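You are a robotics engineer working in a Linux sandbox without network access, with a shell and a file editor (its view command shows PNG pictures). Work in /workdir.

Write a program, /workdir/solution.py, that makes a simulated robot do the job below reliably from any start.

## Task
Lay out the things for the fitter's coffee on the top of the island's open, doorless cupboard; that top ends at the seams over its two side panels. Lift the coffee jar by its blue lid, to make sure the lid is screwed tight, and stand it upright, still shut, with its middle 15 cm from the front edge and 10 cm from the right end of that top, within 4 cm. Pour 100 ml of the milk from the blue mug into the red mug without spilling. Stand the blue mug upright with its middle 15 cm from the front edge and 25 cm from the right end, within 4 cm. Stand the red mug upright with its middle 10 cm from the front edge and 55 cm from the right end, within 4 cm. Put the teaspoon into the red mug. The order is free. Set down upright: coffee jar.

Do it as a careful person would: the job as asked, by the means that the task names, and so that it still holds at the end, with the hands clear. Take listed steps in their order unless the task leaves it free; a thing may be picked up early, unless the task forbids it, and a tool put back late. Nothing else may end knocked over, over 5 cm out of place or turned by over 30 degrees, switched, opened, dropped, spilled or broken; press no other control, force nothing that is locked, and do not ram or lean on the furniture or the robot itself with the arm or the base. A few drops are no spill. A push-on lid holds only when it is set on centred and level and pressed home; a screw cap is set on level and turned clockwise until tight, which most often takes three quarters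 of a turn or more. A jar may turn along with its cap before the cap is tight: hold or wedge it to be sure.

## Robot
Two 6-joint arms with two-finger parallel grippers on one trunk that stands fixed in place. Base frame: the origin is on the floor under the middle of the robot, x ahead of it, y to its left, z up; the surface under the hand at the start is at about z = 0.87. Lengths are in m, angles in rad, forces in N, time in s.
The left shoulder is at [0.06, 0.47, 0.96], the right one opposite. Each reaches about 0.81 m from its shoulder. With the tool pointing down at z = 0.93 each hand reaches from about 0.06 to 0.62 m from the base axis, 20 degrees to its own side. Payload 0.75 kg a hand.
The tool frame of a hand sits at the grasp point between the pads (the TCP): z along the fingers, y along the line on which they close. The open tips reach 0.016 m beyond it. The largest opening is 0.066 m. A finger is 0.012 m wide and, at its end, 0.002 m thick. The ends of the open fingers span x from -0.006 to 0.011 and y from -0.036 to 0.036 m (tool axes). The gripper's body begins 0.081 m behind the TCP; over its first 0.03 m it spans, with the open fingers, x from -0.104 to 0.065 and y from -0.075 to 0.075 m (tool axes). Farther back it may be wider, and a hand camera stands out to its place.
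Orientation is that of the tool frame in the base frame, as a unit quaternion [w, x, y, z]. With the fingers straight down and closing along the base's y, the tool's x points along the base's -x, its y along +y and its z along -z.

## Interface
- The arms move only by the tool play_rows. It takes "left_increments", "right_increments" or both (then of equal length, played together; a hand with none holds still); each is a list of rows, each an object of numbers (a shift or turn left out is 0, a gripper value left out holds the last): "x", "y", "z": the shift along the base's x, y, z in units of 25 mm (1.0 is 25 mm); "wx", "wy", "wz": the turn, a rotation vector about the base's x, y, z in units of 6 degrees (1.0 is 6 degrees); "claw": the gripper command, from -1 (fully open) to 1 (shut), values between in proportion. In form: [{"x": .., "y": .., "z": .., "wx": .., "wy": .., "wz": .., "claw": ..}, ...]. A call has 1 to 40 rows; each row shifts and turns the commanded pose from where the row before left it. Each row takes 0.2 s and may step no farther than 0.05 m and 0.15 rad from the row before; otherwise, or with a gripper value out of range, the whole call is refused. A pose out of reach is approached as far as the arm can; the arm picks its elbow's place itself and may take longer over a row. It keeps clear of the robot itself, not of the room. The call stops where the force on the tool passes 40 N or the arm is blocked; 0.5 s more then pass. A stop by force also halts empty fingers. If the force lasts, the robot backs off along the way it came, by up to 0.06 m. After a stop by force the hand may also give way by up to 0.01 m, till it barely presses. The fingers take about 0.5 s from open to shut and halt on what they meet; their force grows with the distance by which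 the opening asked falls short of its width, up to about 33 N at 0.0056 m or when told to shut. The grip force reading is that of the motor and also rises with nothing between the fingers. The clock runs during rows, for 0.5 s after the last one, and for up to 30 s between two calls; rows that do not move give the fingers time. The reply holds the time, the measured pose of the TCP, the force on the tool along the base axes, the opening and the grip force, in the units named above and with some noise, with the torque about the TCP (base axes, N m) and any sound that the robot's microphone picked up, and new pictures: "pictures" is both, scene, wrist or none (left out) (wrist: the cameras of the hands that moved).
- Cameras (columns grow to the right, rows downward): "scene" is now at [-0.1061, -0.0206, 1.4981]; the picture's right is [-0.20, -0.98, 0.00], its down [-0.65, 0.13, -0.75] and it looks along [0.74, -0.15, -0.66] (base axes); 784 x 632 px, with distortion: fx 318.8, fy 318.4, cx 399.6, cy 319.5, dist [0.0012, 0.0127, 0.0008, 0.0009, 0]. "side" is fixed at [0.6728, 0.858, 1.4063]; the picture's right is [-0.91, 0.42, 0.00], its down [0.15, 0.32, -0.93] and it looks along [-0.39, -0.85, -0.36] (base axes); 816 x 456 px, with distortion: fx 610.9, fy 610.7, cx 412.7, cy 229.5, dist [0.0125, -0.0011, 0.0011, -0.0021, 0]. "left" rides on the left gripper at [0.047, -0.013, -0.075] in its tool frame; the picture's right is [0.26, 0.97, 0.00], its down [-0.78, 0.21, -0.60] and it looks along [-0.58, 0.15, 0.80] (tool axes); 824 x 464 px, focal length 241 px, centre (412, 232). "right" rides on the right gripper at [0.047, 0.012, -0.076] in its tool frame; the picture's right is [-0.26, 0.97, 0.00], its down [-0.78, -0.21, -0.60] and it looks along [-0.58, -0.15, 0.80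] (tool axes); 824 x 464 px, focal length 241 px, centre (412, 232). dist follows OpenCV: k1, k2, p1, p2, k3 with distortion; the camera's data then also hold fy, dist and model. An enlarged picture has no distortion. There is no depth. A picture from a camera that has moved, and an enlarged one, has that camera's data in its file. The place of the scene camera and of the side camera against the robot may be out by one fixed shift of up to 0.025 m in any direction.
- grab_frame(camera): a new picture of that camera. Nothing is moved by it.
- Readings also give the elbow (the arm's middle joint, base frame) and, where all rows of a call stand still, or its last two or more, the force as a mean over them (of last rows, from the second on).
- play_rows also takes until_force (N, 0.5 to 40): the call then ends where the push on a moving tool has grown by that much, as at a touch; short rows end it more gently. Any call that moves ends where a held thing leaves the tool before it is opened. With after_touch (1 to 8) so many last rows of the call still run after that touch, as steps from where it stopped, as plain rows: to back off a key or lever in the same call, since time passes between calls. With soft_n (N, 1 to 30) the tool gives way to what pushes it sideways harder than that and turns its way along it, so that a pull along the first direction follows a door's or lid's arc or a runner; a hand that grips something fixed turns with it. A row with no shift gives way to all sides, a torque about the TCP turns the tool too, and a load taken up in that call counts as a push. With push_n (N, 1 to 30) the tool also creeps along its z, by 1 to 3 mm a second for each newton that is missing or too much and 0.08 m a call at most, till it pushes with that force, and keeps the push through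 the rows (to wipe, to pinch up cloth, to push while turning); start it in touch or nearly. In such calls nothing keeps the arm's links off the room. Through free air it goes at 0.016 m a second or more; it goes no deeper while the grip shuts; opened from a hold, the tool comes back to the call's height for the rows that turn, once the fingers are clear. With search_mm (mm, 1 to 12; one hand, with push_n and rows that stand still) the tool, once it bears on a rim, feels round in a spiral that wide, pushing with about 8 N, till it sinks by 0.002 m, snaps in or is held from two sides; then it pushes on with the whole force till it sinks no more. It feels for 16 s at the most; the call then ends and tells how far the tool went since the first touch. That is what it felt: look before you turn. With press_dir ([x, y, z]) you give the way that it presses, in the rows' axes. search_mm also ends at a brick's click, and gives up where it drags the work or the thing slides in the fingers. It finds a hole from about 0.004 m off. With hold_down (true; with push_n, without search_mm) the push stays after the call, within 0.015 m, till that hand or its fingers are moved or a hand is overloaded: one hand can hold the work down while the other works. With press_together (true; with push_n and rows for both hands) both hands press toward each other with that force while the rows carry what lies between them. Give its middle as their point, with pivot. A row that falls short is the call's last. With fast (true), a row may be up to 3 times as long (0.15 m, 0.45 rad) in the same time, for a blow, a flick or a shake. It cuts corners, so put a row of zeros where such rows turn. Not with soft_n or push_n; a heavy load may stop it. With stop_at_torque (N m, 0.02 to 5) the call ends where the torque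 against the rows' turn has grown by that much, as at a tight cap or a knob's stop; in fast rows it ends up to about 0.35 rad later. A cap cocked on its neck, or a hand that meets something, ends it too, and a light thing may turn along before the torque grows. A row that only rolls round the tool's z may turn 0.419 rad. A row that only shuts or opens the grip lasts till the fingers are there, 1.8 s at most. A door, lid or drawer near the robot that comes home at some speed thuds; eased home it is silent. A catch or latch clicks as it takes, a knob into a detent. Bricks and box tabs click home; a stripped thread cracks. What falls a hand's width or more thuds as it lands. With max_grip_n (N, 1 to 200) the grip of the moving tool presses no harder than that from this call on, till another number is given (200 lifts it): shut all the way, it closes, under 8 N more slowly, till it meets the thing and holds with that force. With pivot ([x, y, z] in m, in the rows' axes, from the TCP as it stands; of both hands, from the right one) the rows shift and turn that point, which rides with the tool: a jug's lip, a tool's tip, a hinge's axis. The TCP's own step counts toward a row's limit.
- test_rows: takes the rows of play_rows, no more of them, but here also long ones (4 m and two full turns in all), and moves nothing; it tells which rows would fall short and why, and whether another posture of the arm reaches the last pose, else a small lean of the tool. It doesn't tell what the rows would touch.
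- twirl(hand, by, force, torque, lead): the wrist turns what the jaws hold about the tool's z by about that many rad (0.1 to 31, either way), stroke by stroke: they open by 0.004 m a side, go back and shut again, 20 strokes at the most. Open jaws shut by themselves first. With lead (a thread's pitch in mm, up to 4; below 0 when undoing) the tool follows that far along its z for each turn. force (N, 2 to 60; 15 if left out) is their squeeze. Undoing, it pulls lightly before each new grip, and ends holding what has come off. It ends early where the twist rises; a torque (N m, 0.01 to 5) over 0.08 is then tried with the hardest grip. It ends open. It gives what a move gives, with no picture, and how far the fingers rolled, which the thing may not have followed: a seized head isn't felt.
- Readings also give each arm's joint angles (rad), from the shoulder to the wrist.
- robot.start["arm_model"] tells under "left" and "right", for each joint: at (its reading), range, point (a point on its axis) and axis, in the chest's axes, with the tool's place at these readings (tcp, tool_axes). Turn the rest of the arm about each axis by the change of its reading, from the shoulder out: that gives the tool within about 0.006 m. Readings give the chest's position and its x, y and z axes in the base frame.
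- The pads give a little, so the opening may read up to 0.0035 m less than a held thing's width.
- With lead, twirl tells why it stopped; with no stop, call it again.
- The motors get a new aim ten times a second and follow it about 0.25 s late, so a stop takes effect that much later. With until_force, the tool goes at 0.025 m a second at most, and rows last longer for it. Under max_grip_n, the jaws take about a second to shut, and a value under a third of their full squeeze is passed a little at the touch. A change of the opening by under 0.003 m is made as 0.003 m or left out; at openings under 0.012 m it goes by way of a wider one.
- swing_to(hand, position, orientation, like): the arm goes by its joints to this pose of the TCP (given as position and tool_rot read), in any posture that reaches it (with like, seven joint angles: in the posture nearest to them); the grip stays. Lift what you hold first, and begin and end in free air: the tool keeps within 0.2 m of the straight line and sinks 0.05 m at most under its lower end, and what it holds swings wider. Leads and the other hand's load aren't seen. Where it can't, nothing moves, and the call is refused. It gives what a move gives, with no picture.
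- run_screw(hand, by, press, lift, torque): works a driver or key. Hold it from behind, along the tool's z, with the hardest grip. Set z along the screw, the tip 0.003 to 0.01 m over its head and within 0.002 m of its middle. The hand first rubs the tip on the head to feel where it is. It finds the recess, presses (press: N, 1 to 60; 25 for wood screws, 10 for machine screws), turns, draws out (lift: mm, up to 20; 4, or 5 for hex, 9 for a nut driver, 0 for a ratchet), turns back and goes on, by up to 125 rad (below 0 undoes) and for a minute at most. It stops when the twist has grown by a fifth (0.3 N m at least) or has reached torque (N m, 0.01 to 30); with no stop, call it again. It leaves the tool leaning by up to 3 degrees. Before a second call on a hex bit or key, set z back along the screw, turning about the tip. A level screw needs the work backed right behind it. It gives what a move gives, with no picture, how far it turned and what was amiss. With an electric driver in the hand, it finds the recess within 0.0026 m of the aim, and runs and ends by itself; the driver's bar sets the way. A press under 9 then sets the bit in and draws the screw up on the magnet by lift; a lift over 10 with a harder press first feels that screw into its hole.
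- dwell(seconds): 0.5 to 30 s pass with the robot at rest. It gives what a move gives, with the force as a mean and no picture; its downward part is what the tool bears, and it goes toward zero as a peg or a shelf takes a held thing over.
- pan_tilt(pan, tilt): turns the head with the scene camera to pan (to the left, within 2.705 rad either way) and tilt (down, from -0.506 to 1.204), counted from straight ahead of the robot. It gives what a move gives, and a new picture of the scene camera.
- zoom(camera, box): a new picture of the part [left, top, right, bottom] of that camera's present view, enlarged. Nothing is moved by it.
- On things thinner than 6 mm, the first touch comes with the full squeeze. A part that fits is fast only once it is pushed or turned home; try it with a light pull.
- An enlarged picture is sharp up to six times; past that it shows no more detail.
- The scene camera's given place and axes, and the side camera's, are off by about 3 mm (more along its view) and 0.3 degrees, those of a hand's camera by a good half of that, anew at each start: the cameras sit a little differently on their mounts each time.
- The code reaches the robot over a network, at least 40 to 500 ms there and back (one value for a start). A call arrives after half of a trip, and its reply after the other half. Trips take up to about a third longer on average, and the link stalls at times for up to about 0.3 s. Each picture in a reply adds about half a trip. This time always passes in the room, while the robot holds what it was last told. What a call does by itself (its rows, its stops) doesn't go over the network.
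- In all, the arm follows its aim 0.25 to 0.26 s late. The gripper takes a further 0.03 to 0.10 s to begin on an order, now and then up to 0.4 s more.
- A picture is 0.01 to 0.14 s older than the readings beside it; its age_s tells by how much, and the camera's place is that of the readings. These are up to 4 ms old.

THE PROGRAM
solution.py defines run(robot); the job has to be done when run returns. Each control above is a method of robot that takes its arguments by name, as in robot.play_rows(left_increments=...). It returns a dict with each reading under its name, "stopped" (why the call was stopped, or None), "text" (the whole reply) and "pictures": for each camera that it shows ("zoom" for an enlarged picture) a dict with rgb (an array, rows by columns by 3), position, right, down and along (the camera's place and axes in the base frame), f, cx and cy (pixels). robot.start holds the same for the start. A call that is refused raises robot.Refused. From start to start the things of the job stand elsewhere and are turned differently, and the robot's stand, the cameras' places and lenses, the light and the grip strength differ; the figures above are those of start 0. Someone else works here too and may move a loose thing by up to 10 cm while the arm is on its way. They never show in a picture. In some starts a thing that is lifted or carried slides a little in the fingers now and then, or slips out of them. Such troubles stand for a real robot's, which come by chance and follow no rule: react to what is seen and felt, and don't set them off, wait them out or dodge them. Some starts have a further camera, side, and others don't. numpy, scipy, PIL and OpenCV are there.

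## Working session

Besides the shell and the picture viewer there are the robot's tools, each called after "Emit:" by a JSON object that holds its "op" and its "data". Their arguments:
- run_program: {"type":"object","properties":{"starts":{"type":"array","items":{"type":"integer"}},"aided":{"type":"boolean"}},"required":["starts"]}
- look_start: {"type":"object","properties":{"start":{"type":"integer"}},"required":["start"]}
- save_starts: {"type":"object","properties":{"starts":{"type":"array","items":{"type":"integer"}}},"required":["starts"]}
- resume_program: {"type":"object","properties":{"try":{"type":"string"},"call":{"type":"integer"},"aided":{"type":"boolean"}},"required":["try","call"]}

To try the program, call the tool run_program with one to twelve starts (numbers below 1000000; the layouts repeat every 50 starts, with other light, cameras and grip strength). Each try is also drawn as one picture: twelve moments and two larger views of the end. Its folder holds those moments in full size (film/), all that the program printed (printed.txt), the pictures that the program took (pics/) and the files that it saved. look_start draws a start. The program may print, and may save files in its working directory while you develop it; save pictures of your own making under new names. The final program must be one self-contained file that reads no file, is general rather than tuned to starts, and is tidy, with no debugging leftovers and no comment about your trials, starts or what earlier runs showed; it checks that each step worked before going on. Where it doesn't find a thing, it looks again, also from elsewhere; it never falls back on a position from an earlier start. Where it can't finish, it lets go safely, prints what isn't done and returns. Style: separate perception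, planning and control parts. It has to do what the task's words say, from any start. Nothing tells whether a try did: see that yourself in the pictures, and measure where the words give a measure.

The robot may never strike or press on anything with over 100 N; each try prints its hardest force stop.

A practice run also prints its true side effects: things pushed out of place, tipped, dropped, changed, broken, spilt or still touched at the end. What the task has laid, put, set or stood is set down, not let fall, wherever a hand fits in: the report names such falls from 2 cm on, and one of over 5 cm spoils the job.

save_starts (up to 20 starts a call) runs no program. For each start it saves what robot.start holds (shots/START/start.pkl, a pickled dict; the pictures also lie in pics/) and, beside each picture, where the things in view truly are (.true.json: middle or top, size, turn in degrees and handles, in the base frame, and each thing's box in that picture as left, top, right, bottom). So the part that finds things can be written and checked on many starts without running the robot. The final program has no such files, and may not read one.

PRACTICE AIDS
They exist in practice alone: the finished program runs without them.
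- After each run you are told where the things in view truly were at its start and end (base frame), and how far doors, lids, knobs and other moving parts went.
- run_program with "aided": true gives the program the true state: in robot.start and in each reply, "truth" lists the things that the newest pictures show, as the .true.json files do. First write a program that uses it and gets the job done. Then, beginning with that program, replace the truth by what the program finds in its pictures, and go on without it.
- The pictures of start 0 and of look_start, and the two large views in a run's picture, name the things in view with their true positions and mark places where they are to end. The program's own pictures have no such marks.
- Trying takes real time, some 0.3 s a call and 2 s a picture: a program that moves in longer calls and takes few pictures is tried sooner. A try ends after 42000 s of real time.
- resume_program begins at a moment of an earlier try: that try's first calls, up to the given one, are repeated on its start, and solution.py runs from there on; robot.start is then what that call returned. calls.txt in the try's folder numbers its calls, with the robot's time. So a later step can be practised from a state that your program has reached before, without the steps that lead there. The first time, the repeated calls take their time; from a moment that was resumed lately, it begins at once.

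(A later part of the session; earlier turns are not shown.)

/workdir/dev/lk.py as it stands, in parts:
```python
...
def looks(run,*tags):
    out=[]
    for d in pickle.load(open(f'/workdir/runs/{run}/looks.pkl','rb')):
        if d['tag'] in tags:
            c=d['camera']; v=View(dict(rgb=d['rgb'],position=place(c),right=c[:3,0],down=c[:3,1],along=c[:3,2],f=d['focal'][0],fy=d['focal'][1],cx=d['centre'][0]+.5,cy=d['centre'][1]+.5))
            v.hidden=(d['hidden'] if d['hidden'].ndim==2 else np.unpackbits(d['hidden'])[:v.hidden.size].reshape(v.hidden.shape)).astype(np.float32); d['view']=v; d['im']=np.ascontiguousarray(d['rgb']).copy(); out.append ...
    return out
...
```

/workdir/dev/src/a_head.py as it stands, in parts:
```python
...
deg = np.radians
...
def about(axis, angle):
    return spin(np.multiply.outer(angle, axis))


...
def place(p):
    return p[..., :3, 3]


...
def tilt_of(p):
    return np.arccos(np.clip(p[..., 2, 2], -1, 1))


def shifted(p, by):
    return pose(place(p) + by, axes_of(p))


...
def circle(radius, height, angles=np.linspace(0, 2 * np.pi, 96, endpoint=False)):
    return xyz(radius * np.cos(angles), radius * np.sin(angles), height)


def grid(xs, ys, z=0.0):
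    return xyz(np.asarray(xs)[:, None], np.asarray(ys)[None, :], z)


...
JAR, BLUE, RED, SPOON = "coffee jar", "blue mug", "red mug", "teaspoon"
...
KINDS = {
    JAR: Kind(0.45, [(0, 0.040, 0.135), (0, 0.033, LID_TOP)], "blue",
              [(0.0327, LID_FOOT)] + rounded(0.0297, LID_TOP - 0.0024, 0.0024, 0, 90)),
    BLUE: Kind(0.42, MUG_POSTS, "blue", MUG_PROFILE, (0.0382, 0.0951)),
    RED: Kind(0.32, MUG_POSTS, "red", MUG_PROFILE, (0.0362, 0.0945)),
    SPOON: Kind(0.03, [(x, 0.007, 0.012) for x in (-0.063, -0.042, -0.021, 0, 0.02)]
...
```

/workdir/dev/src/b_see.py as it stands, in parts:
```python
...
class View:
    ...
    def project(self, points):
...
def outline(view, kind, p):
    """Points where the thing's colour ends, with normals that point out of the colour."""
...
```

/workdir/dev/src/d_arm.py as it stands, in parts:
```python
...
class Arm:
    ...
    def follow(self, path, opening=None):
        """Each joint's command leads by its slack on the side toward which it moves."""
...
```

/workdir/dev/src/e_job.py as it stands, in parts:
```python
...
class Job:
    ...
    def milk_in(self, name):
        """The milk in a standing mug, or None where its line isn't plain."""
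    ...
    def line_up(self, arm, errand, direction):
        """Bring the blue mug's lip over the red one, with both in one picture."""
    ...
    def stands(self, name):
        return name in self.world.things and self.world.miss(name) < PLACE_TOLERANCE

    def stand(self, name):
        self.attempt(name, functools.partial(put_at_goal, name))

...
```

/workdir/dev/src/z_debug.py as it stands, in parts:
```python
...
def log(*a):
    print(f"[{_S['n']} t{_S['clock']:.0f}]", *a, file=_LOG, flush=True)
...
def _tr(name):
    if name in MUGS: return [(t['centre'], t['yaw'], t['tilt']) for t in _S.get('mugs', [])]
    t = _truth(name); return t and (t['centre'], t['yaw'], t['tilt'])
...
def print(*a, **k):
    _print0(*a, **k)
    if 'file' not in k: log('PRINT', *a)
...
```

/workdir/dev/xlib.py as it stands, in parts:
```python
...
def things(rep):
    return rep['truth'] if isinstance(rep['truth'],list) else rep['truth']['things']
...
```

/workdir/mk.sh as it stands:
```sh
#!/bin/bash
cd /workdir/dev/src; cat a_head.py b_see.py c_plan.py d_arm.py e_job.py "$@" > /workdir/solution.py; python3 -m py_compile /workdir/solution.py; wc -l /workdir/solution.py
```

```bash
cd /workdir; sed -n 330,560p dev/src/c_plan.py; cat dev/src/d_arm.py
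```

```text
            share = np.linspace(0, 1, int(max(reached[-1] / 0.014, abs(turn) / 0.11)) + 3)
            points = np.transpose([np.interp(share * reached[-1], reached, c) for c in corners.T])
            things = np.concatenate([pose(points, about(Z, heading(thing) + share * turn)), last[None]])
            path = np.concatenate([start[None], things @ hand.grip])
            if hand.can_follow(path, world, margins):
                return path
        return None

    @staticmethod
    def finish(hand, end, world):
        return (end @ hand.grip)[None]


def pour_poses(hand, red, direction, tilts):
    """Tool poses that tip the held mug that way, its lip just past the middle of the red one."""
    inset, toward = 0.046, about(Z, direction) @ X
    across = -unit(hand.grip[:3, 1] * np.sign(hand.grip[:3, 1] @ (place(hand.grip) * (1, 1, 0))) * (1, 1, 0))
    axes = about(np.cross(Z, toward), tilts) @ about(Z, direction - np.arctan2(across[1], across[0]))
    lips = (place(red) + (inset - MUG_RADIUS) * toward
            + np.multiply.outer(MUG_HEIGHT + 0.012 + inset / np.tan(tilts), Z))
    return pose(lips - axes @ (MUG_RADIUS * across + MUG_HEIGHT * Z), axes) @ hand.grip


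@dataclass
class Pour:
    """Tip the held mug over the red one; an end is the direction of the tipping."""
    ready_tilt: float

    @staticmethod
    def suits(limb, world):
        return limb.side == "left"

    def options(self, hand, start, world, margins):
        for direction in deg(np.arange(20, 111, 10.0)):
            tools = self.finish(hand, direction, world)
            if replace(hand, holding=True).can_follow(tools, world.without(RED), margins):
                cost = hand.limb.strain(tools, margins).max() + abs(direction - deg(70)) / deg(25)
                yield cost + 0.25 * abs(hand.limb.joints(tools[0])[5] - hand.limb.joints(start)[5]), direction

    def waiting_pose(self, hand, direction, world):
        return shifted(pour_poses(hand, world.things[RED], direction, self.ready_tilt), 0.015 * Z)

    def path(self, hand, start, direction, world, margins):
        return plan_travel(hand, start, self.waiting_pose(hand, direction, world), world, margins)

    def finish(self, hand, direction, world):
        return pour_poses(hand, world.things[RED], direction, np.linspace(self.ready_tilt, deg(82), 12))


DIP_HEIGHTS = (0.13, 0.004)


def dip_pose(red, azimuth, slope, height):
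    """The spoon, bowl down, with its tip that high over the mug's floor and its handle toward that azimuth."""
    axes = about(Z, azimuth + np.pi) @ about(Y, slope)
    aside = min(0.02, 0.05 / np.tan(slope)) * np.interp(height, (0, MUG_HEIGHT), (1, 0.3))
    tip = place(red) + (MUG_FLOOR + height) * Z - aside * about(Z, azimuth) @ X
    return pose(tip - axes @ (0.07, 0, 0.008), axes)


@dataclass
class Dip:
    """Stand the held spoon in the red mug; an end is an azimuth of its handle and its slope."""

    @staticmethod
    def suits(limb, world):
        return limb.distance(place(world.things[RED])) < 0.78

    def options(self, hand, start, world, margins):
        red = world.things[RED]
        ends = list(itertools.product(deg(np.arange(0, 360, 15.0)), deg([60, 67, 74, 81])))
        tools = np.array([[dip_pose(red, *end, h) @ hand.grip for h in DIP_HEIGHTS] for end in ends])
        costs = hand.limb.strain(tools, margins).max(1) + abs(np.array(ends)[:, 1] - deg(74)) / deg(15)
        costs += 0.25 * abs(hand.limb.joints(tools[:, 0]) - hand.limb.joints(start))[:, 3:].sum(1)
        gaps = replace(hand, holding=False).gap(tools[:, 1], world.without(SPOON))
        return zip(np.where(gaps > margins.gap - 0.004, costs + np.maximum(0.03 - gaps, 0) / 0.02, np.inf), ends)

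    @staticmethod
    def path(hand, start, end, world, margins):
        return plan_travel(hand, start, dip_pose(world.things[RED], *end, DIP_HEIGHTS[0]) @ hand.grip, world, margins)

    @staticmethod
    def finish(hand, end, world):
        return np.array([dip_pose(world.things[RED], *end, h) for h in np.linspace(*DIP_HEIGHTS, 18)]) @ hand.grip


@dataclass
class Plan:
    hand: Hand
    errand: object
    end: object
    carry: np.ndarray
    approach: np.ndarray = None


def plan_errand(starts, errand, world, margins):
    """The cheapest clear way to do the errand; starts are costs, hands and the tool's poses."""
    options = [(cost + more, hand, start, end) for cost, hand, start in starts
               for more, end in errand.options(hand, start, world, margins) if np.isfinite(more)]
    failures = {}
    for _, hand, start, end in sorted(options, key=lambda option: option[0]):
        if failures.get(id(hand), 0) >= (4 if len(starts) > 1 else 40) or sum(failures.values()) >= 40:
            continue
        path = errand.path(hand, start, end, world, margins)
        if path is not None:
            return Plan(hand, errand, end, path)
        failures[id(hand)] = failures.get(id(hand), 0) + 1
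    return None


def plan_take(limbs, name, errand, world):
    """Take a thing and do the errand with it."""
    starts = [(cost, hand, shifted(world.things[name], LIFT * Z) @ hand.grip)
              for limb in limbs if errand.suits(limb, world)
              for cost, hand in picks(limb, name, world, isinstance(errand, Pour))[:30]]
    for _ in range(4):
        plan = plan_errand(starts, errand, world, ROOMY)
        if plan is None:
            break
        plan.approach = plan_approach(plan.hand, world, ROOMY)
        if plan.approach is not None:
            return plan
        starts = [start for start in starts if start[1] is not plan.hand]
    return None


def room_needed(plan, world):
    """The balls that a plan sweeps."""
    hand = plan.hand
    grasp = world.things[hand.name] @ hand.grip
    carry = plan.carry[:1] if hand.name == SPOON else plan.carry  # the spoon can go over the rest
    swept = np.vstack([replace(hand, holding=False).sweeps(np.array([plan.approach[-1], grasp])),
                       hand.sweeps(carry), hand.sweeps(plan.errand.finish(hand, plan.end, world))])
    return swept[swept[:, 2] - swept[:, 3] < TABLE + LID_TOP]


# ---- Where to put things ---------------------------------------------------------------

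def put_among(name, ends, costs, world, keep_clear=None):
    """A Put with those ends at which the thing stands on the top, clear of the others."""
    spheres = placed_balls(ends, thing_balls(name))
    gap = np.minimum(gap_to_things(spheres, world.without(name).things), gap_to_clutter(spheres, world))
    for x, radius, height in KINDS[name].posts:
        feet = carried(ends, [x * X])[:, 0]
        if keep_clear is not None:
            low = keep_clear[keep_clear[:, 2] - keep_clear[:, 3] < TABLE + height + ROOMY.gap]
            low = np.unique(np.round(low[:, [0, 1, 3]] / 0.005), axis=0) * 0.005
            for size in np.unique(low[:, 2]):
                distance = spatial.cKDTree(low[low[:, 2] == size, :2]).query(feet[:, :2])[0]
                gap = np.minimum(gap, distance - size - radius - 0.006)
        if name == SPOON or x == 0:
            edge = np.minimum(world.on_top(feet), (TOP_DEPTH, TOP_WIDTH, 1) - world.on_top(feet))[:, :2].min(1)
            gap = np.minimum(gap, edge - radius + 0.004)
    free = gap > ROOMY.gap + 0.002
    return Put(ends[free], (costs + np.maximum(0.035 - gap, 0) / 0.02)[free])


def put_at_goal(name, world):
    around = deg(np.arange(0, 360, 45.0))
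    offsets = np.vstack([np.zeros(3), circle(0.006, 0, around), circle(0.012, 0, around)])
    yaws = deg(np.arange(0, 360, 15.0))
    ends = pose((world.goal(name) + offsets)[:, None], about(Z, yaws)) @ pose(-middle_of(name))
    # The red mug's handle is least in the way when it points left and a little to the front.
    costs = norm(offsets)[:, None] / 0.005 + (name == RED) * 0.5 * (1 - np.cos(yaws - deg(120)))
    return put_among(name, ends.reshape(-1, 4, 4), costs.ravel(), world)


def put_anywhere(name, world, near, taker, within=np.inf, keep_clear=None):
    """Any free spot: one close by, clear of the goals and in easy reach of the limb that takes it next."""
    spots = carried(world.top, grid(np.arange(0.055, 0.23, 0.017), np.arange(0.05, 0.61, 0.02)).reshape(-1, 3))
    spots = spots[taker.distance(spots) < within]
    costs = norm((spots - near)[:, :2]) / 0.15 + np.maximum(taker.distance(spots) - 0.51, 0) / 0.025
    for other in GOALS:
        costs += 1.5 * (other != name) * (norm(spots - world.goal(other)) < 0.10)
    ends = pose(spots[:, None], about(Z, deg(np.arange(0, 360, 20.0))))
    # The spoon is easiest to take and to hang with its bowl away from the shoulder.
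    outward = (ends[..., :2, 0] * unit((spots - taker.shoulder)[:, None, :2])).sum(-1)
    costs = costs[:, None] + (name == SPOON) * 2 * (1 - outward)
    return put_among(name, ends.reshape(-1, 4, 4), costs.ravel(), world, keep_clear)


def plan_step(limbs, name, errand_in, world, fixed=()):
    """The errand if it can be done now, else the first of a few moves after which it can."""
    def direct(w):
        return plan_take(limbs, name, errand_in(w), w)

    def hand_over(w, taker):
        return plan_take(limbs, name, put_anywhere(name, w, place(w.things[name]), taker, within=0.62), w)

    def helpful_moves(w):
        others = sorted(w.without(name, STANDING, *fixed).things, key=lambda n: n in GOALS and w.miss(n) < 0.03)
        takers = sorted(limbs, key=lambda limb: limb.distance(w.goal(name if name in GOALS and not fixed else RED)))
        moves = [direct] + [lambda v, taker=taker: hand_over(v, taker) for taker in takers[:1 + (name == SPOON)]]
        for count in range(len(others) + 1):
            for move, blockers in itertools.product(moves, itertools.combinations(others, count)):
                wanted = (blockers or move is not direct) and move(w.without(*blockers))
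                if wanted:
                    yield plan_making_room(limbs, blockers, room_needed(wanted, w), w) if blockers else wanted

    plan, tried, queue = direct(world), 0, [(None, world)]
    while plan is None and queue and tried < 30:
        first, before = queue.pop(0)
        for move in itertools.islice(filter(None, helpful_moves(before)), 3):
            after = World(before.top, {**before.without(move.hand.name).things, move.hand.name: move.end})
            if direct(after):
                return first or move
            queue.append((first or move, after))
            tried += 1
    return plan


def plan_making_room(limbs, blockers, room, world):
    for name in blockers:
        if gap_to_things(room, {name: world.things[name]}) < ROOMY.gap + 0.002:
            at = place(world.things[name])
            nearest = min(limbs, key=lambda limb: limb.distance(at))
            plan = plan_take(limbs, name, put_anywhere(name, world, at, nearest, keep_clear=room), world)
            if plan:
                return plan
    return None


# ======================================================================================
# Control
# ======================================================================================

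SHIFT_UNIT, TURN_UNIT = 0.025, deg(6)
GRIP_WIDTHS = {JAR: (0.059, 0.0655), BLUE: (0.0015, 0.012), RED: (0.0015, 0.012), SPOON: (0.0015, 0.012)}
JOINT_STIFFNESS = np.array([43, 265, 227, 78, 37, 10.4])


def hide_balls(view, spheres):
    for sphere in spheres:
        if (sphere[:3] - place(view.camera)) @ view.camera[:3, 2] > 0.05:
            centre = tuple(int(v) for v in view.project(sphere[:3]))
            cv2.circle(view.hidden, centre, int((sphere[3] + 0.008) * view.scale(sphere[:3])), 1, -1)


class Arm:
    """Moves one arm, allowing for its soft joints and their friction, and works its camera."""

    def __init__(self, robot, side):
        self.robot, self.side, self.limb = robot, side, Limb(side)
        self.hand = Hand(self.limb)
        self.note(robot.start)
        self.command = self.q - np.mean(self.slack(self.q), 0)
        view = View(robot.start["pictures"][side])
        self.given_mount = np.linalg.inv(self.read) @ view.camera
        self.mount = find_mount(view, self.given_mount)

    def note(self, reply):
        w, x, y, z = reply[self.side + "_tool_rot"]
        self.read = pose(reply[self.side + "_position"], Rotation.from_quat([x, y, z, w]).as_matrix())
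        self.q = self.limb.inverse(self.read)[0]
        self.width = reply[self.side + "_grip_width"]

    @property
    def tool(self):
        return self.limb.as_true(self.read)

    @property
    def load(self):
        return self.hand.thing_at(self.tool)

    def grips(self):
        """Whether the fingers stand as wide as the thing that they should hold."""
        least, most = GRIP_WIDTHS[self.hand.name]
        return least < self.width < most

    def slack(self, q):
        """The least and the most by which each joint comes to rest beyond its command."""
        tools = self.limb.forward(np.vstack([q, q + 1e-4 * np.eye(6)]))[1]
        weight = 9.8 * KINDS[self.hand.name].mass if self.hand.holding else 0
        sag = weight * (tools[0, 2, 3] - tools[1:, 2, 3]) / 1e-4 / JOINT_STIFFNESS
        reach = norm((place(tools[0]) - HAND * tools[0, :3, 2] - self.limb.shoulder)[:2])
        return (np.array([-3, -1, -3, -3, -3, -3]) * 1e-3 + np.minimum(1.6 * sag, 0.3 * sag),
                np.array([3, 80 * reach, 16, 3, 3, 3]) * 1e-3 + np.maximum(1.6 * sag, 0.3 * sag))

    def play(self, rows):
        for first in range(0, len(rows), 40):
            try:
                reply = self.robot.play_rows(**{self.side + "_increments": rows[first:first + 40]})
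            except self.robot.Refused as refusal:
                reply = {**self.robot.dwell(seconds=0.5), "stopped": refusal}
            self.note(reply)
            if reply["stopped"]:
                self.command = self.q - np.mean(self.slack(self.q), 0)
                if self.hand.holding and not self.grips():
                    raise Slip(f"the {self.hand.name} slipped out of the fingers")
                raise Trouble(f"the {self.side} arm stopped: {reply['stopped']}")

    def send(self, commands, opening=None):
        """Play joint commands, the first of which is the present one."""
        corners, rows = self.limb.forward(np.array(commands))[1], []
        for start, end in zip(corners, corners[1:]):
            stages = np.concatenate([start[None], line(start, end, 0.048, 0.145)])
            steps = np.c_[np.diff(place(stages), axis=0) / SHIFT_UNIT, turn_between(stages[:-1], stages[1:]) / TURN_UNIT]
            rows += [dict(zip(("x", "y", "z", "wx", "wy", "wz"), map(float, step))) for step in steps]
        if opening is not None:
            rows[0]["claw"] = 1 - opening / 0.033
        self.command = commands[-1]
        self.play(rows)

    def follow(self, path, opening=None):
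        """Each joint's command leads by its slack on the side toward which it moves."""
        low, high = self.slack(self.q)
        beyond = np.clip(self.q - self.command, low, high)
        commands, share, passed = [self.q - beyond], (beyond - low) / (high - low), self.q
        for q in self.limb.joints(path):
            moves = abs(q - passed) > 0.001
            share, passed = np.where(moves, q < passed, share), np.where(moves, q, passed)
            low, high = self.slack(q)
            commands.append(q - low - share * (high - low))
        self.send(commands, opening)

    def move(self, target, step=0.01, within=None, opening=None):
        """Go straight to a pose, and make up for what is missed till the tool is that near."""
        self.follow(line(self.tool, target, step, 0.08), opening)
        before = np.inf
        for _ in range(4 if within else 0):
            missed = norm(place(self.tool) - place(target))
            if missed < within:
                break
            if missed > max(0.007, 0.8 * before):
                raise Trouble(f"the {self.side} hand is held up")
            self.follow(target[None])
            before = missed

    def touch_down(self, expected):
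        """Lower the tool till it stays behind its command; it should do so within the expected way."""
        start, way = self.limb.forward(self.command)[1], 0.0
        height = place(self.read)[2]
        for stage in (expected + 0.007, 0.006, 0.006, 0.006):
            lowered = line(shifted(start, -way * Z), shifted(start, -(way + stage) * Z), 0.003)
            self.send([self.command, *self.limb.inverse(lowered)[0]])
            way += stage
            if way - (height - place(self.read)[2]) > 0.005:
                return
        raise Trouble("nothing was felt under the hand")

    def relax(self):
        """Take the push off the tool, so that it doesn't jump when the fingers move."""
        self.send([self.command, self.q - np.mean(self.slack(self.q), 0)])

    def set_fingers(self, opening):
        self.play([{"claw": 1 - opening / 0.033}, {}, {}])

    def look(self, points):
        """An enlarged picture from the hand's camera of these points."""
        whole = View(self.robot.start["pictures"][self.side])
        whole.camera = self.tool @ self.mount
        view = View(self.robot.zoom(camera=self.side, box=whole.box(points))["pictures"]["zoom"])
        self.read = view.camera @ np.linalg.inv(self.given_mount)
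        view.camera = self.tool @ self.mount
        finger = FINGER + (self.width / 2 - 0.0331) * Y
        for side in (1, -1):
            view.hide(carried(self.tool, finger * (1, side, 1)), 0.001 * view.scale(place(self.tool)))
        return view

    def correct(self, seen, known):
        """What the hand found at the first pose truly is at the second."""
        self.limb.learn(self.read, known @ np.linalg.inv(seen) @ self.tool)


class Head:
    """Works the scene camera."""

    def __init__(self, robot):
        self.robot, self.too_high, self.whole = robot, 0.0, None

    def aim(self, pan, tilt):
        self.whole = self.view_of(self.robot.pan_tilt(pan=pan, tilt=tilt)["pictures"]["scene"])

    def look(self, points):
        return self.view_of(self.robot.zoom(camera="scene", box=self.whole.box(points))["pictures"]["zoom"])

    def view_of(self, picture):
        view = View(picture)
        view.camera = shifted(view.camera, -self.too_high * Z)
        return view
```

```bash
cd /workdir; cat dev/src/z_debug.py dev/src/z_spill.py dev/lk.py dev/sub.py; ls runs/015_start0 runs/015_start9; sed -n 150,158p dev/src/e_job.py; cat dev/vz.py | head -60
```

```text
# ================= DEBUG (dev builds only) =================
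import time as _time, pickle as _pickle, os as _os
np.set_printoptions(precision=1, suppress=True, linewidth=200)
_LOG = open('log.txt', 'w'); _S = dict(truth={}, clock=0, n=0, pic=0, rec=[], looks=[]); _CFG = dict(replay=None, record=False)
def log(*a):
    print(f"[{_S['n']} t{_S['clock']:.0f}]", *a, file=_LOG, flush=True)
def _truth(name):
    return _S['truth'].get(name)
class _Proxy:
    def __init__(s, r):
        s._r = r; s.start = r.start; s.Refused = r.Refused; s._old = []
        if _CFG['replay']:
            path, n = _CFG['replay']; old = _pickle.load(open(path + '/replies.pkl', 'rb')); s.start = old[0]; s._old = old[1:n + 1]
        s._see(s.start)
    def _see(s, rep):
        _S['rec'].append(rep); _S['clock'] = rep.get('clock', _S['clock']); _S['last_reply'] = rep
        if rep.get('stopped'): log('STOPPED', str(rep['stopped'])[:80], [np.round(rep[k + '_position'], 3).tolist() for k in ('left', 'right')])
        t = rep.get('text', ''); W = ('thud', 'heard', 'sound', 'click', 'crack', 'short')
        if any(w in t for w in W): log('SOUND', [l[:200] for l in t.split('\n') if any(w in l for w in W)])
        if rep.get('truth'):
            T = rep['truth'] if isinstance(rep['truth'], list) else rep['truth']['things']; _S['mugs'] = [t for t in T if t['name'] == 'mug']
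            for t in T: _S['truth'][t['name']] = t
    def __getattr__(s, k):
        f = getattr(s._r, k)
        def call(**kw):
            rep = s._old.pop(0) if s._old else f(**kw); _S['n'] += 1; s._see(rep); return rep
        return call
def _wrap(cls, name, after=None, before=None):
    f = getattr(cls, name)
    def g(self, *a, **k):
        b = before(self, *a, **k) if before else None
        r = f(self, *a, **k)
        if after: after(self, r, b, *a, **k)
        return r
    setattr(cls, name, g)
def _keep(tag, view, **more):
    if len(_S['looks']) < 26: _S['looks'].append(dict(tag=tag, n=_S['n'], rgb=view.rgb.astype(np.uint8), camera=view.camera, focal=view.focal, centre=view.centre, hidden=np.packbits(view.hidden > 0), **more))
def _mm(v): return np.round(np.asarray(v) * 1e3, 1)
def _w(job): return ' '.join(f"{n.split()[0]}{np.round(job.world.on_top(place(p))[:2]*1e3).astype(int)}{np.degrees(heading(p)):.0f}" for n, p in job.world.things.items())
def _tr(name):
    if name in MUGS: return [(t['centre'], t['yaw'], t['tilt']) for t in _S.get('mugs', [])]
    t = _truth(name); return t and (t['centre'], t['yaw'], t['tilt'])
_fit0 = fit_round; _fs0 = find_spoon; _bf0 = best_fit; _sv0 = standing_spoon_votes
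def fit_round(view, kind, *a, **k):
    r = _fit0(view, kind, *a, **k); _S['fit'] = r[1]; _S['last'] = (view, kind, r[0]); return r
def best_fit(view, *a, **k):
    r = _bf0(view, *a, **k); _S['fit'] = r[1]; _S['last'] = (view, None, r[0]); return r
def find_spoon(view, *a, **k):
    r = _fs0(view, *a, **k); _S['fit'] = r[1]; _S['last'] = (view, None, r[0]); return r
def _lv(f):
    def g(view, p):
        r = f(view, p); log(f' level {r[0]*1e3:.1f} plain {r[1]:.2f} ml {mug_holds(r[0]):.0f}'); _keep('level', view, p=p); return r
    return g
milk_level_from_afar = _lv(milk_level_from_afar); milk_level_from_above = _lv(milk_level_from_above)
def standing_spoon_votes(view, p):
    r = _sv0(view, p); log(f' standing {5*np.argmax(r)} {r.max():.2f}'); _keep('standing', view, p=p, truth=_truth(SPOON)); return r
def _slant(arm): return np.degrees(Rotation.from_matrix(arm.limb.slant).as_rotvec())
_wrap(Job, 'survey', lambda j, r, b: log('survey', _w(j)))
_wrap(Job, 'gauge', lambda j, r, b: log('GAUGE all', j.all_milk, 'blue', j.in_blue, 'red', j.in_red))
_wrap(Job, 'glance', lambda j, r, b: r and log('MOVED', _w(j)))
_wrap(Job, 'find_the_top', lambda j, r, b: log('top', _mm(place(j.world.top)), np.degrees(heading(j.world.top)), 'dz', _mm(j.head.too_high)))
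_wrap(Job, 'carry_out', before=lambda j, p: log('PLAN', p.hand.limb.side, p.hand.name, type(p.errand).__name__, 'lean', round(np.degrees(np.arccos(-p.hand.grip[2, 2]))), 'az', round(np.degrees(np.arctan2(p.hand.grip[1, 3], p.hand.grip[0, 3]))), 'end', _mm(j.world.on_top(place(p.end))[:2]) if isinstance(p.errand, Put) else np.degrees(p.end)))
def _sight(j, r, b, arm, n, w):
    log(f" sight {n.split()[0]} {_S['fit']:.2f} off", _mm(arm.limb.offset), 'slant', _slant(arm), f"head {np.degrees(heading(j.world.things[n])):.0f}")
    if arm.hand.holding: _keep('dip', r[0], p=r[1], load=arm.hand.thing_at(r[0].camera @ np.linalg.inv(arm.mount))); log('  spoon believed', _mm(carried(arm.load, 0.007 * Z)), f'{np.degrees(tilt_of(arm.load)):.0f}', 'red', _mm(place(j.world.things[RED])), _tr(SPOON), _tr(RED))
_wrap(Job, 'sight', _sight)
def _hold(j, r, b, arm):
    a, c = np.linalg.inv(b), np.linalg.inv(arm.hand.grip); h = head_of(arm.hand.name)
    log(f" hold {_S['fit']:.2f} w {arm.width*1e3:.1f} moved", _mm(carried(c, h) - carried(a, h)), np.degrees(turn_between(a, c)))
_wrap(Job, 'check_hold', _hold, lambda j, arm: arm.hand.grip)
_wrap(Job, 'locate_load', lambda j, r, b, arm, *a: log(f" locate {r} {_S['fit']:.2f} off", _mm(arm.limb.offset), 'slant', _slant(arm), f'tilt {np.degrees(tilt_of(arm.load)):.1f}'))
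_wrap(Arm, 'touch_down', lambda a, r, b, e: log(f" touch exp {e*1e3:.1f} went {(b[0]-place(a.read)[2])*1e3:.1f} calls {_S['n']-b[1]}"), lambda a, e: (place(a.read)[2], _S['n']))
def _pour_before(j, arm, *a): _S['pouring'] = j
def _follow(arm, r, b, path, *a):
    j = _S.get('pouring')
    if j and arm.hand.holding and len(path) > 7 and np.allclose(path[-1], path[-5]) and tilt_of(arm.load) > deg(50):
        e = arm.load; v = j.head.look(np.vstack([around(BLUE, e, 0.02), around(RED, j.world.things[RED], 0.02)])); p, q = _fit0(v, KINDS[BLUE], e, 0.06, 0.01)
        log(f" FULL want {np.degrees(tilt_of(arm.hand.thing_at(path[-1]))):.1f} read {np.degrees(tilt_of(e)):.1f} seen {np.degrees(tilt_of(p)):.1f} q {q:.2f} d", _mm(place(p) - place(e)), [t[2] for t in _tr(BLUE)]); _S['pouring'] = None
_wrap(Job, 'pour', before=_pour_before); _wrap(Arm, 'follow', _follow)
_wrap(Arm, 'set_fingers', lambda a, r, b, o: o == 0 and log(f" shut w {a.width*1e3:.1f} shift", _mm(place(a.read) - b)), lambda a, o: place(a.read).copy())
def _rec(j):
    if j.world and 'last' in _S: _keep('trouble', _S['last'][0], p=_S['last'][2]); log('RECOVER', [(a.hand.name, a.hand.holding, a.width) for a in j.arms.values()], f"fit {_S.get('fit',0):.2f}")
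_wrap(Job, 'make_safe', before=_rec)
_print0 = print
def print(*a, **k):
    _print0(*a, **k)
    if 'file' not in k: log('PRINT', *a)
_run0 = run
def run(robot):
    try: _run0(_Proxy(robot))
    finally:
        _pickle.dump(_S['looks'], open('looks.pkl', 'wb'))
        if _CFG['record']: _pickle.dump(_S['rec'], open('replies.pkl', 'wb'))
_pp0 = pour_poses
def pour_poses(hand, red, direction, tilts):
    return shifted(_pp0(hand, red, direction, tilts), 0.085 * about(Z, direction) @ X + 0.025 * Z)
def _steps(self):
    return [("red", lambda: self.stands(RED), lambda: self.stand(RED)), ("pour", lambda: self.gauged and self.in_red > 0, self.pour_milk)]
def _gauge(self):
    blue = self.milk_in(BLUE); log('GAUGE', blue)
    if self.in_blue is None: self.all_milk = self.in_blue = blue
    self.gauged = True
Job.steps = _steps; Job.gauge = _gauge
import sys,pickle,glob,time
for f in 'a_head b_see c_plan d_arm e_job'.split(): exec(open(f'/workdir/dev/src/{f}.py').read())
sys.path.insert(0,'/workdir/dev'); import vz
np.set_printoptions(precision=1,suppress=True,linewidth=200)
def looks(run,*tags):
    out=[]
    for d in pickle.load(open(f'/workdir/runs/{run}/looks.pkl','rb')):
        if d['tag'] in tags:
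            c=d['camera']; v=View(dict(rgb=d['rgb'],position=place(c),right=c[:3,0],down=c[:3,1],along=c[:3,2],f=d['focal'][0],fy=d['focal'][1],cx=d['centre'][0]+.5,cy=d['centre'][1]+.5))
            v.hidden=(d['hidden'] if d['hidden'].ndim==2 else np.unpackbits(d['hidden'])[:v.hidden.size].reshape(v.hidden.shape)).astype(np.float32); d['view']=v; d['im']=np.ascontiguousarray(d['rgb']).copy(); out.append(d)
    return out
def crop(d,pts,m=0):
    b=d['view'].box(pts); return d['im'][b[1]:b[3],b[0]:b[2]]
def sub(p, pairs):
    p='/workdir/dev/src/'+p; s=open(p).read()
    for a,b in pairs:
        if isinstance(a,tuple):
            i=s.index(a[0]); j=s.index(a[1],i); s=s[:i]+b+s[j:]
        else:
            assert s.count(a)==1,(p,a,s.count(a)); s=s.replace(a,b)
    open(p,'w').write(s)
runs/015_start0:
calls.txt
film
film.png
log.txt
looks.pkl
pics
printed.txt
solution.py

runs/015_start9:
calls.txt
film
film.png
log.txt
looks.pkl
pics
printed.txt
solution.py
        if name == SPOON:
            seen, fit = find_spoon(view, self.world, known, within)
        else:
            seen, fit = best_fit(view, kind, search_near(view, kind, known, within), 0.06, 0.02)
        # Full fingers leave only a narrow gap to look through.
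        if fit < GOOD_FIT[name] * (0.6 if arm.hand.holding else 1) or tilt_of(seen) > deg(12):
            raise Trouble(f"the {name} is not where it was seen")
        if name == SPOON:
            self.note(name, pose(place(known), axes_of(seen)))
import cv2, numpy as np, json, pickle
def load(path):
    c=json.load(open(path+'.json')); c={k:(np.array(v) if isinstance(v,list) else v) for k,v in c.items()}
    c['rgb']=cv2.imread(path+'.png')[:,:,::-1].copy(); return c
def proj(c,P):
    d=np.atleast_2d(P)-c['position']; z=d@c['along']; x=d@c['right']/z; y=d@c['down']/z
    if 'dist' in c:
        k1,k2,p1,p2,k3=c['dist']; r=x*x+y*y; g=1+k1*r+k2*r*r+k3*r**3
        x,y=x*g+2*p1*x*y+p2*(r+2*x*x),y*g+p1*(r+2*y*y)+2*p2*x*y
    return np.c_[c['f']*x+c['cx'],c.get('fy',c['f'])*y+c['cy']]
def circ(c,r,z,n=90):
    a=np.linspace(0,2*np.pi,n); return np.c_[c[0]+r*np.cos(a),c[1]+r*np.sin(a),np.full(n,z)]
def draw(im,uv,col=(0,255,0),s=1):
    cv2.polylines(im,[np.round(((uv+0.5)*s-0.5)*16).astype(np.int32)],False,col,1,cv2.LINE_AA,4)
def axis(t):
    y=np.radians(t['yaw']); return np.array(t['centre'][:2])-0.019*np.array([np.cos(y),np.sin(y)])
def grid(ims,n,path,h=None):
    if h: ims=[cv2.resize(i,None,fx=h/i.shape[0],fy=h/i.shape[0],interpolation=cv2.INTER_AREA) for i in ims]
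    H=max(i.shape[0] for i in ims); W=max(i.shape[1] for i in ims)
    ims=[cv2.copyMakeBorder(i,0,H-i.shape[0],0,W-i.shape[1],0) for i in ims]
    while len(ims)%n: ims.append(ims[0]*0)
    cv2.imwrite(path,np.vstack([np.hstack(ims[i:i+n]) for i in range(0,len(ims),n)])[:,:,::-1])
def plot(series,W=600,H=170,title=''):
    im=np.full((H,W,3),255,np.uint8); xs=np.concatenate([np.asarray(s[0],float) for s in series]); ys=np.concatenate([np.asarray(s[1],float) for s in series])
    x0,x1,y0,y1=xs.min(),xs.max()+1e-9,np.nanmin(ys),np.nanmax(ys)+1e-9
    f=lambda x,y:np.c_[40+(np.asarray(x)-x0)/(x1-x0)*(W-50),H-15-(np.asarray(y)-y0)/(y1-y0)*(H-25)]
    def ticks(a,b,n):
        s=10**np.floor(np.log10((b-a)/n)); s*=[k for k in(1,2,5,10) if (b-a)/(s*k)<=n][0]; return np.arange(np.ceil(a/s)*s,b,s)
    for y in ticks(y0,y1,7):
        v=int(f([x0],[y])[0,1]); cv2.line(im,(40,v),(W,v),(220,220,220)); cv2.putText(im,f'{y:.4g}',(0,v+4),0,0.35,(0,0,0))
    for x in ticks(x0,x1,12):
        v=int(f([x],[y0])[0,0]); cv2.line(im,(v,0),(v,H-15),(230,230,230)); cv2.putText(im,f'{x:.4g}',(v-8,H-3),0,0.35,(0,0,0))
    for s,c in zip(series,[(0,0,255),(255,0,0),(0,150,0),(200,0,200),(0,170,200),(0,0,0)]*5):
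        uv=f(s[0],s[1]); uv=uv[np.isfinite(uv).all(1)]
        if len(s)<3: draw(im,uv,c)
        if len(uv)<200 or len(s)>2:
            for u in uv: cv2.circle(im,tuple(u.astype(int)),2,c,-1)
    cv2.putText(im,title,(45,12),0,0.4,(0,0,0)); return im
```

```bash
cd /workdir; for s in 0 5 9; do echo == $s; cut -c1-220 runs/015_start$s/log.txt; cat runs/015_start$s/printed.txt | tail -5; done
```

```text
== 0
[4 t7] top [ 270. -458.  870.] 0.0 dz 3.1
[5 t7] survey coffee[206 203]0 blue[195 545]5 red[206 402]70 teaspoon[ 44 391]-86
[5 t7] PLAN right red mug Put lean 28 az 87 end [ 97.5 540.8]
[8 t16]  sight red 0.89 off [-9.3  8.2  1.4] slant [ 0.5 -0.7  0. ] head 70
[12 t21]  sight red 0.93 off [-9.   8.4  1.6] slant [ 0.5 -0.7 -0. ] head 70
[14 t25]  shut w 4.3 shift [0.5 0.3 0.1]
[16 t27]  hold 0.90 w 4.3 moved [-0.8  1.1  1.9] [-0.6  0.3  0.3]
[18 t32]  hold 0.90 w 4.3 moved [ 0.2 -0.  -0. ] [-0.2 -0.   0.1]
[19 t32] MOVED coffee[206 203]0 blue[195 545]5 teaspoon[54 -8]90
[21 t35]  hold 0.89 w 4.3 moved [ 0.  -0.   0.1] [-0.1  0.   0.1]
[23 t35]  locate False 0.41 off [-9.   8.4  1.6] slant [ 0.5 -0.7 -0. ] tilt 0.3
[25 t40]  touch exp 6.7 went 6.6 calls 1
[30 t52] survey coffee[206 203]0 blue[195 545]5 teaspoon[ 44 391]-86 red[100 540]75
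[33 t59]  sight blue 0.87 off [-13.2  -2.3   0.9] slant [-1.9 -2.8 -0. ] head 0
[34 t64]  level 47.5 plain 0.81 ml 155
[34 t64]  level 47.2 plain 0.72 ml 154
[34 t64] GAUGE 154.41845058110854
[35 t64] survey coffee[206 203]0 blue[195 545]5 teaspoon[ 44 391]-86 red[100 540]75
[35 t64] PLAN left blue mug Pour lean 0 az 95 end 70.0
[38 t72]  sight blue 0.93 off [-13.1  -0.2   2.4] slant [-1.2 -3.3  0. ] head 5
[42 t76]  sight blue 0.93 off [-12.7   0.1   2.2] slant [-1.2 -3.3  0. ] head 5
[48 t84]  shut w 3.7 shift [-1.6  0.1  0.1]
[50 t86]  hold 0.83 w 3.7 moved [ 0.8 -0.8  3.1] [0.5 0.  0. ]
[52 t93]  hold 0.82 w 3.7 moved [-0.1 -0.   0. ] [-0.   0.1  0. ]
[54 t93]  locate True 0.65 off [-13.8  -0.2   2. ] slant [-1.3 -4.1  0.7] tilt 39.2
[56 t96]  locate True 0.64 off [-13.8   0.6   1.7] slant [-0.9 -4.2  0.6] tilt 39.9
[58 t102]  FULL want 72.3 read 72.5 seen 73.5 q 0.75 d [-0.9 -3.9  8.5] [73, 0]
[61 t111]  hold 0.80 w 3.7 moved [ 0.1 -0.  -0. ] [0.2 0.  0. ]
[63 t111]  locate True 0.55 off [-18.2  -5.    2.4] slant [-2.4 -2.5  0.6] tilt 2.3
[65 t116]  touch exp 2.9 went 2.9 calls 1
[70 t128] survey coffee[206 203]0 teaspoon[ 45 391]-88 red[101 541]75 blue[105 430]60
[73 t136]  sight blue 0.87 off [-12.7   9.1   1.2] slant [0.6 0.2 0. ] head 60
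[74 t142]  level 22.0 plain 0.64 ml 59
[74 t142]  level 17.5 plain 0.28 ml 42
[74 t142] GAUGE 58.79927874642703
[75 t142] survey coffee[206 203]0 teaspoon[ 45 391]-88 red[101 541]75 blue[105 430]60
[75 t142] PRINT The coffee things are laid out.
The coffee things are laid out.
== 5
[4 t7] top [ 262. -386.  870.] 0.0 dz 4.8
[5 t7] survey coffee[216 188]0 blue[109 556]115 red[ 75 396]-15 teaspoon[ 43 231]-49
[5 t7] PLAN left blue mug Put lean 0 az 110 end [208. 570.]
[8 t16]  sight blue 0.93 off [  1.3 -17.6   0.1] slant [ 1.5  0.  -0. ] head 110
[12 t21]  sight blue 0.96 off [  1.8 -17.5   0. ] slant [1.4 0.1 0. ] head 110
[14 t25]  shut w 5.3 shift [ 1.7  1.  -1.7]
[16 t26]  hold 0.85 w 5.3 moved [-0.  -0.2  0.6] [ 1.8  0.1 -0. ]
[18 t29]  hold 0.80 w 5.3 moved [ 0.   0.  -0.1] [ 0.2 -0.1 -0. ]
[20 t29]  locate True 0.56 off [  4.3 -15.7  -4.1] slant [1.4 0.3 0. ] tilt 0.4
[22 t34]  touch exp 5.2 went 0.9 calls 1
[27 t44] survey coffee[216 188]0 red[ 75 396]-15 teaspoon[ 43 231]-49 blue[207 594]125
[27 t44] PLAN left red mug Put lean 0 az 125 end [100.  540.5]
[30 t51]  sight red 0.86 off [ -2.4 -15.8  -1.5] slant [ 1.4 -1.  -0. ] head -20
[34 t56]  sight red 0.83 off [ -2.  -15.3  -0.4] slant [ 1.3 -0.7 -0. ] head -20
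[37 t60]  shut w 4.5 shift [-0.3  0.1  1. ]
[39 t62]  hold 0.68 w 4.5 moved [ 0.6 -0.9  0.3] [0.4 0.3 0. ]
[41 t67]  hold 0.49 w 4.5 moved [ 4.1 -1.2  0.1] [-0.8 -2.7 -0. ]
[43 t67]  locate False 0.41 off [ -2.  -15.3  -0.4] slant [ 1.3 -0.7 -0. ] tilt 2.5
[45 t72]  touch exp 9.4 went 9.0 calls 1
[50 t82] survey coffee[216 188]0 teaspoon[ 43 231]-49 blue[208 594]125 red[100 537]95
[53 t88]  sight blue 0.85 off [ -1.4 -19.    0.9] slant [1.2 0.6 0. ] head 120
[54 t92]  level 42.2 plain 0.73 ml 135
[54 t92]  level 41.7 plain 0.73 ml 133
[54 t92] GAUGE 133.91999785775718
[55 t92] survey coffee[216 188]0 teaspoon[ 43 231]-49 blue[208 594]125 red[100 537]95
[55 t92] PLAN left blue mug Pour lean 0 az 125 end 70.0
[58 t99]  sight blue 0.96 off [  1.5 -17.2   0.1] slant [ 1.3  0.3 -0. ] head 120
[61 t103]  sight blue 0.93 off [  0.9 -17.2   0.3] slant [ 1.3  0.4 -0. ] head 120
[65 t108]  shut w 4.5 shift [ 0.3  0.6 -0.1]
[67 t110]  hold 0.79 w 4.7 moved [ 0.4 -0.7  1.8] [ 0.9  0.7 -0. ]
[69 t115]  hold 0.82 w 4.7 moved [-0.  -0.   0.1] [-0.1 -0.1 -0. ]
[71 t115]  locate True 0.63 off [  4.3 -17.1  -5.1] slant [ 1.7  0.4 -0.2] tilt 42.8
[73 t118]  locate True 0.64 off [  3.8 -15.9  -5.3] slant [ 1.8  0.5 -0.3] tilt 42.8
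[75 t124]  FULL want 77.1 read 77.6 seen 77.1 q 0.71 d [ 2.1  1.3 -1.8] [76, 0]
[78 t133]  hold 0.79 w 4.5 moved [ 0.2 -0.  -0.1] [-0.1 -0.   0. ]
[80 t133]  locate True 0.52 off [  1.9 -15.5  -3. ] slant [ 1.5 -0.5 -0.4] tilt 1.9
[82 t138]  touch exp 10.2 went 7.1 calls 1
[87 t147] survey coffee[216 188]0 teaspoon[ 43 231]-49 red[100 537]95 blue[210 533]0
[90 t154]  sight blue 0.83 off [ -0.8 -17.9   0.4] slant [ 1.3  0.3 -0.3] head 0
[91 t159]  level 35.2 plain 0.11 ml 108
[91 t159]  level 17.2 plain 0.98 ml 41
[91 t159] GAUGE 41.22349136697469
[92 t159] survey coffee[216 188]0 teaspoon[ 43 231]-49 red[ 99 537]95 blue[210 533]0
[92 t159] PRINT The coffee things are laid out.
The coffee things are laid out.
== 9
[4 t7] top [ 235.9 -450.   870. ] 0.5 dz 0.5
[5 t7] survey coffee[170 212]0 blue[212 563]-165 red[143 408]45 teaspoon[ 36 311]-97
[5 t7] PLAN left red mug Put lean 20 az 115 end [ 81.3 556.9]
[8 t16]  sight red 0.89 off [-20.   -2.9  -0.7] slant [ 2.3 -1.3 -0. ] head 45
[12 t22] PRINT While red: the red mug is not where it was seen.
[12 t22] RECOVER [('red mug', False, 0.0331), (None, False, 0.0659)] fit 0.00
[17 t34] survey coffee[170 212]0 blue[212 563]-165 red[175 455]45 teaspoon[ 36 311]-97
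[17 t34] PLAN left red mug Put lean 10 az 125 end [ 81.3 556.9]
[20 t42]  sight red 0.80 off [-17.4  -0.   -0.3] slant [0.9 0.4 0. ] head 50
[24 t47]  sight red 0.70 off [-18.1  -0.   -0.1] slant [1.1 0.3 0. ] head 50
[27 t52]  shut w 4.7 shift [ 0.4 -1.   1.5]
[29 t53]  hold 0.71 w 4.7 moved [-0.7 -0.2  0.4] [ 2.  -0.3 -0.4]
[31 t58]  hold 0.74 w 4.7 moved [-0.1 -0.   0.2] [-0.1  0.1  0. ]
[33 t58]  locate True 0.66 off [-12.6  -0.9  -1.6] slant [ 1.2 -0.2  0. ] tilt 0.5
[35 t64]  touch exp 4.7 went 3.1 calls 1
[40 t74] survey coffee[170 212]0 blue[212 563]-170 teaspoon[ 36 311]-97 red[ 84 560]-50
[43 t81]  sight blue 0.94 off [-14.3   0.5   1.1] slant [0.9 0.  0. ] head -165
[44 t86]  level 49.2 plain 0.80 ml 162
[44 t86]  level 49.5 plain 0.37 ml 163
[44 t86] GAUGE 162.07946498881202
[45 t86] survey coffee[170 212]0 blue[212 563]-170 teaspoon[ 36 311]-97 red[ 84 560]-50
[45 t86] PLAN left blue mug Pour lean 0 az -70 end 70.0
[48 t94]  sight blue 0.92 off [-15.6  -0.9   1.2] slant [ 0.9 -0.1  0. ] head -165
[52 t99]  sight blue 0.95 off [-15.4  -0.9   1.2] slant [ 0.8 -0.1  0. ] head -165
[56 t105]  shut w 5.1 shift [ 0.7 -0.4  0.9]
[58 t106]  hold 0.89 w 5.1 moved [-0.1 -0.2  1.9] [1.9 0.1 0. ]
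[60 t113]  hold 0.86 w 5.1 moved [-0.   0.1  0.3] [-0.2  0.1  0. ]
[62 t113]  locate True 0.65 off [-16.7  -2.3  -1.5] slant [ 1.5  0.3 -0.5] tilt 37.7
[64 t117]  locate True 0.66 off [-16.8  -1.9  -2. ] slant [ 1.4  0.5 -0.6] tilt 38.2
[66 t122]  FULL want 70.7 read 71.0 seen 70.6 q 0.74 d [ 0.7  0.3 -1.1] [70, 0]
[69 t132]  hold 0.89 w 5.1 moved [-0.6  0.1  2.2] [0.2 1.5 0. ]
[71 t132]  locate True 0.72 off [-12.7  -1.2  -0.4] slant [ 1.  -0.3 -0.6] tilt 1.3
[73 t138]  touch exp 7.9 went 7.5 calls 1
[78 t148] survey coffee[170 212]0 teaspoon[ 36 311]-97 red[ 84 560]-50 blue[233 547]175
[81 t155]  sight blue 0.93 off [-14.   1.   1.] slant [ 0.7  0.1 -0.6] head -180
[82 t161]  level 32.2 plain 0.31 ml 97
[82 t161]  level 23.5 plain 0.59 ml 64
[82 t161] GAUGE 64.37061124819064
[83 t161] survey coffee[170 212]0 teaspoon[ 36 311]-97 red[ 84 560]-50 blue[233 547]175
[83 t161] PRINT The coffee things are laid out.
While red: the red mug is not where it was seen.
The coffee things are laid out.
```

```bash
cd /workdir; cat > /tmp/v.py <<'E'
exec(open('/workdir/dev/lk.py').read())
ims=[]
for d in looks('015_start9','trouble'):
    v=d['view']
    if d['p'] is not None:
        pts,_=outline(v,KINDS[RED],d['p']); 
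        for u in v.project(pts): cv2.circle(d['im'],tuple(int(x) for x in u),1,(0,255,0),-1)
    d['im'][v.hidden>0]//=2
    ims.append(d['im']); print(d['n'], d['p'] is not None and (place(d['p']),np.degrees(tilt_of(d['p']))))
vz.grid(ims,2,'/workdir/v.png',h=500)
E
python3 /tmp/v.py
```

```text
12 False
```

View /workdir/v.png

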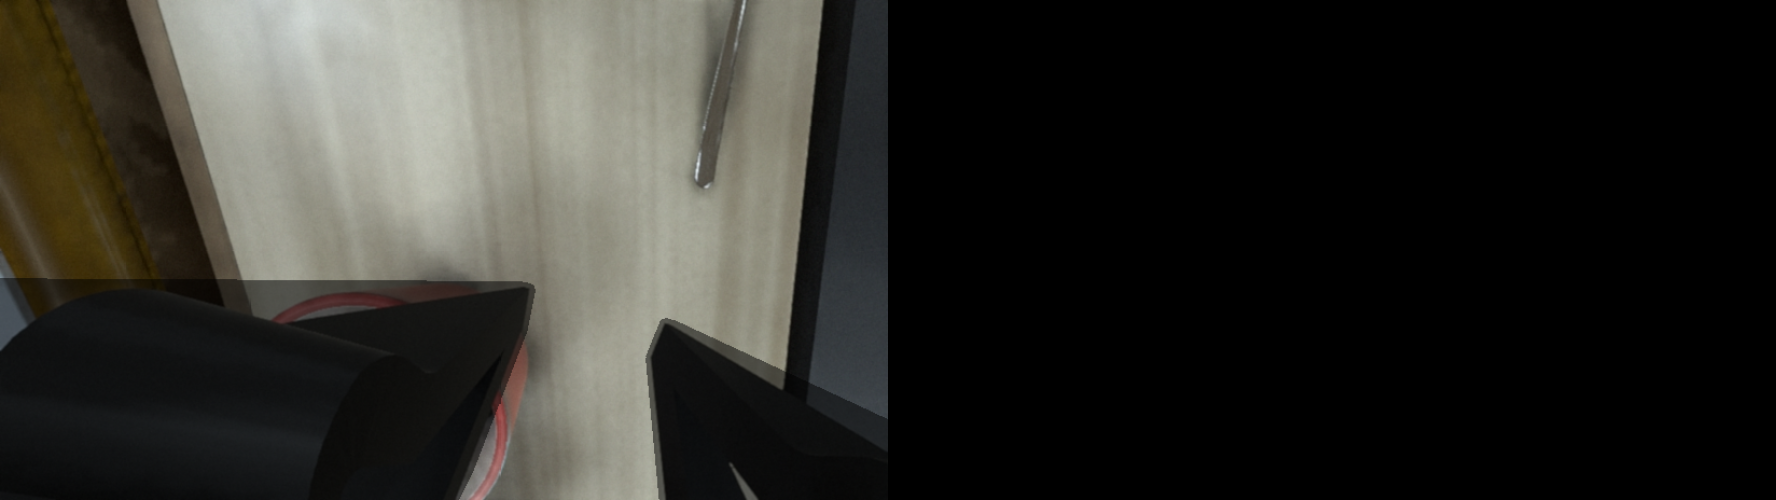

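```bash
cd /workdir; cat > dev/src/z_spill2.py <<'E'
_pp0 = pour_poses
def pour_poses(hand, red, direction, tilts):
    return shifted(_pp0(hand, red, direction, tilts), 0.11 * about(Z, direction + deg(90)) @ X + 0.025 * Z)
def _steps(self):
    return [("red", lambda: self.stands(RED), lambda: self.stand(RED)), ("pour", lambda: self.gauged and self.in_red > 0, self.pour_milk)]
def _gauge(self):
    blue = self.milk_in(BLUE); log('GAUGE', blue)
    if self.in_blue is None: self.all_milk = self.in_blue = blue
    self.gauged = True
def _pour(self, arm, errand, direction):
    self.line_up(arm, errand, direction)
    last = deg(97); count = int((last - errand.ready_tilt) / deg(2)) + 1
    down = np.r_[np.linspace(errand.ready_tilt, last, count + 1)[1:], [last] * 12]
    up = np.r_[np.arange(last - deg(5), deg(35), -deg(5)), [deg(35)] * 4]
    self.in_red, self.gauged = 100, False
    arm.follow(pour_poses(arm.hand, self.world.things[RED], direction, down)); log('tilt', np.degrees(tilt_of(arm.load)), _tr(BLUE))
    arm.follow(pour_poses(arm.hand, self.world.things[RED], direction, up))
Job.steps = _steps; Job.gauge = _gauge; Job.pour = _pour
E
./mk.sh z_debug.py z_spill2.py
```

```text
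1960 /workdir/solution.py
```

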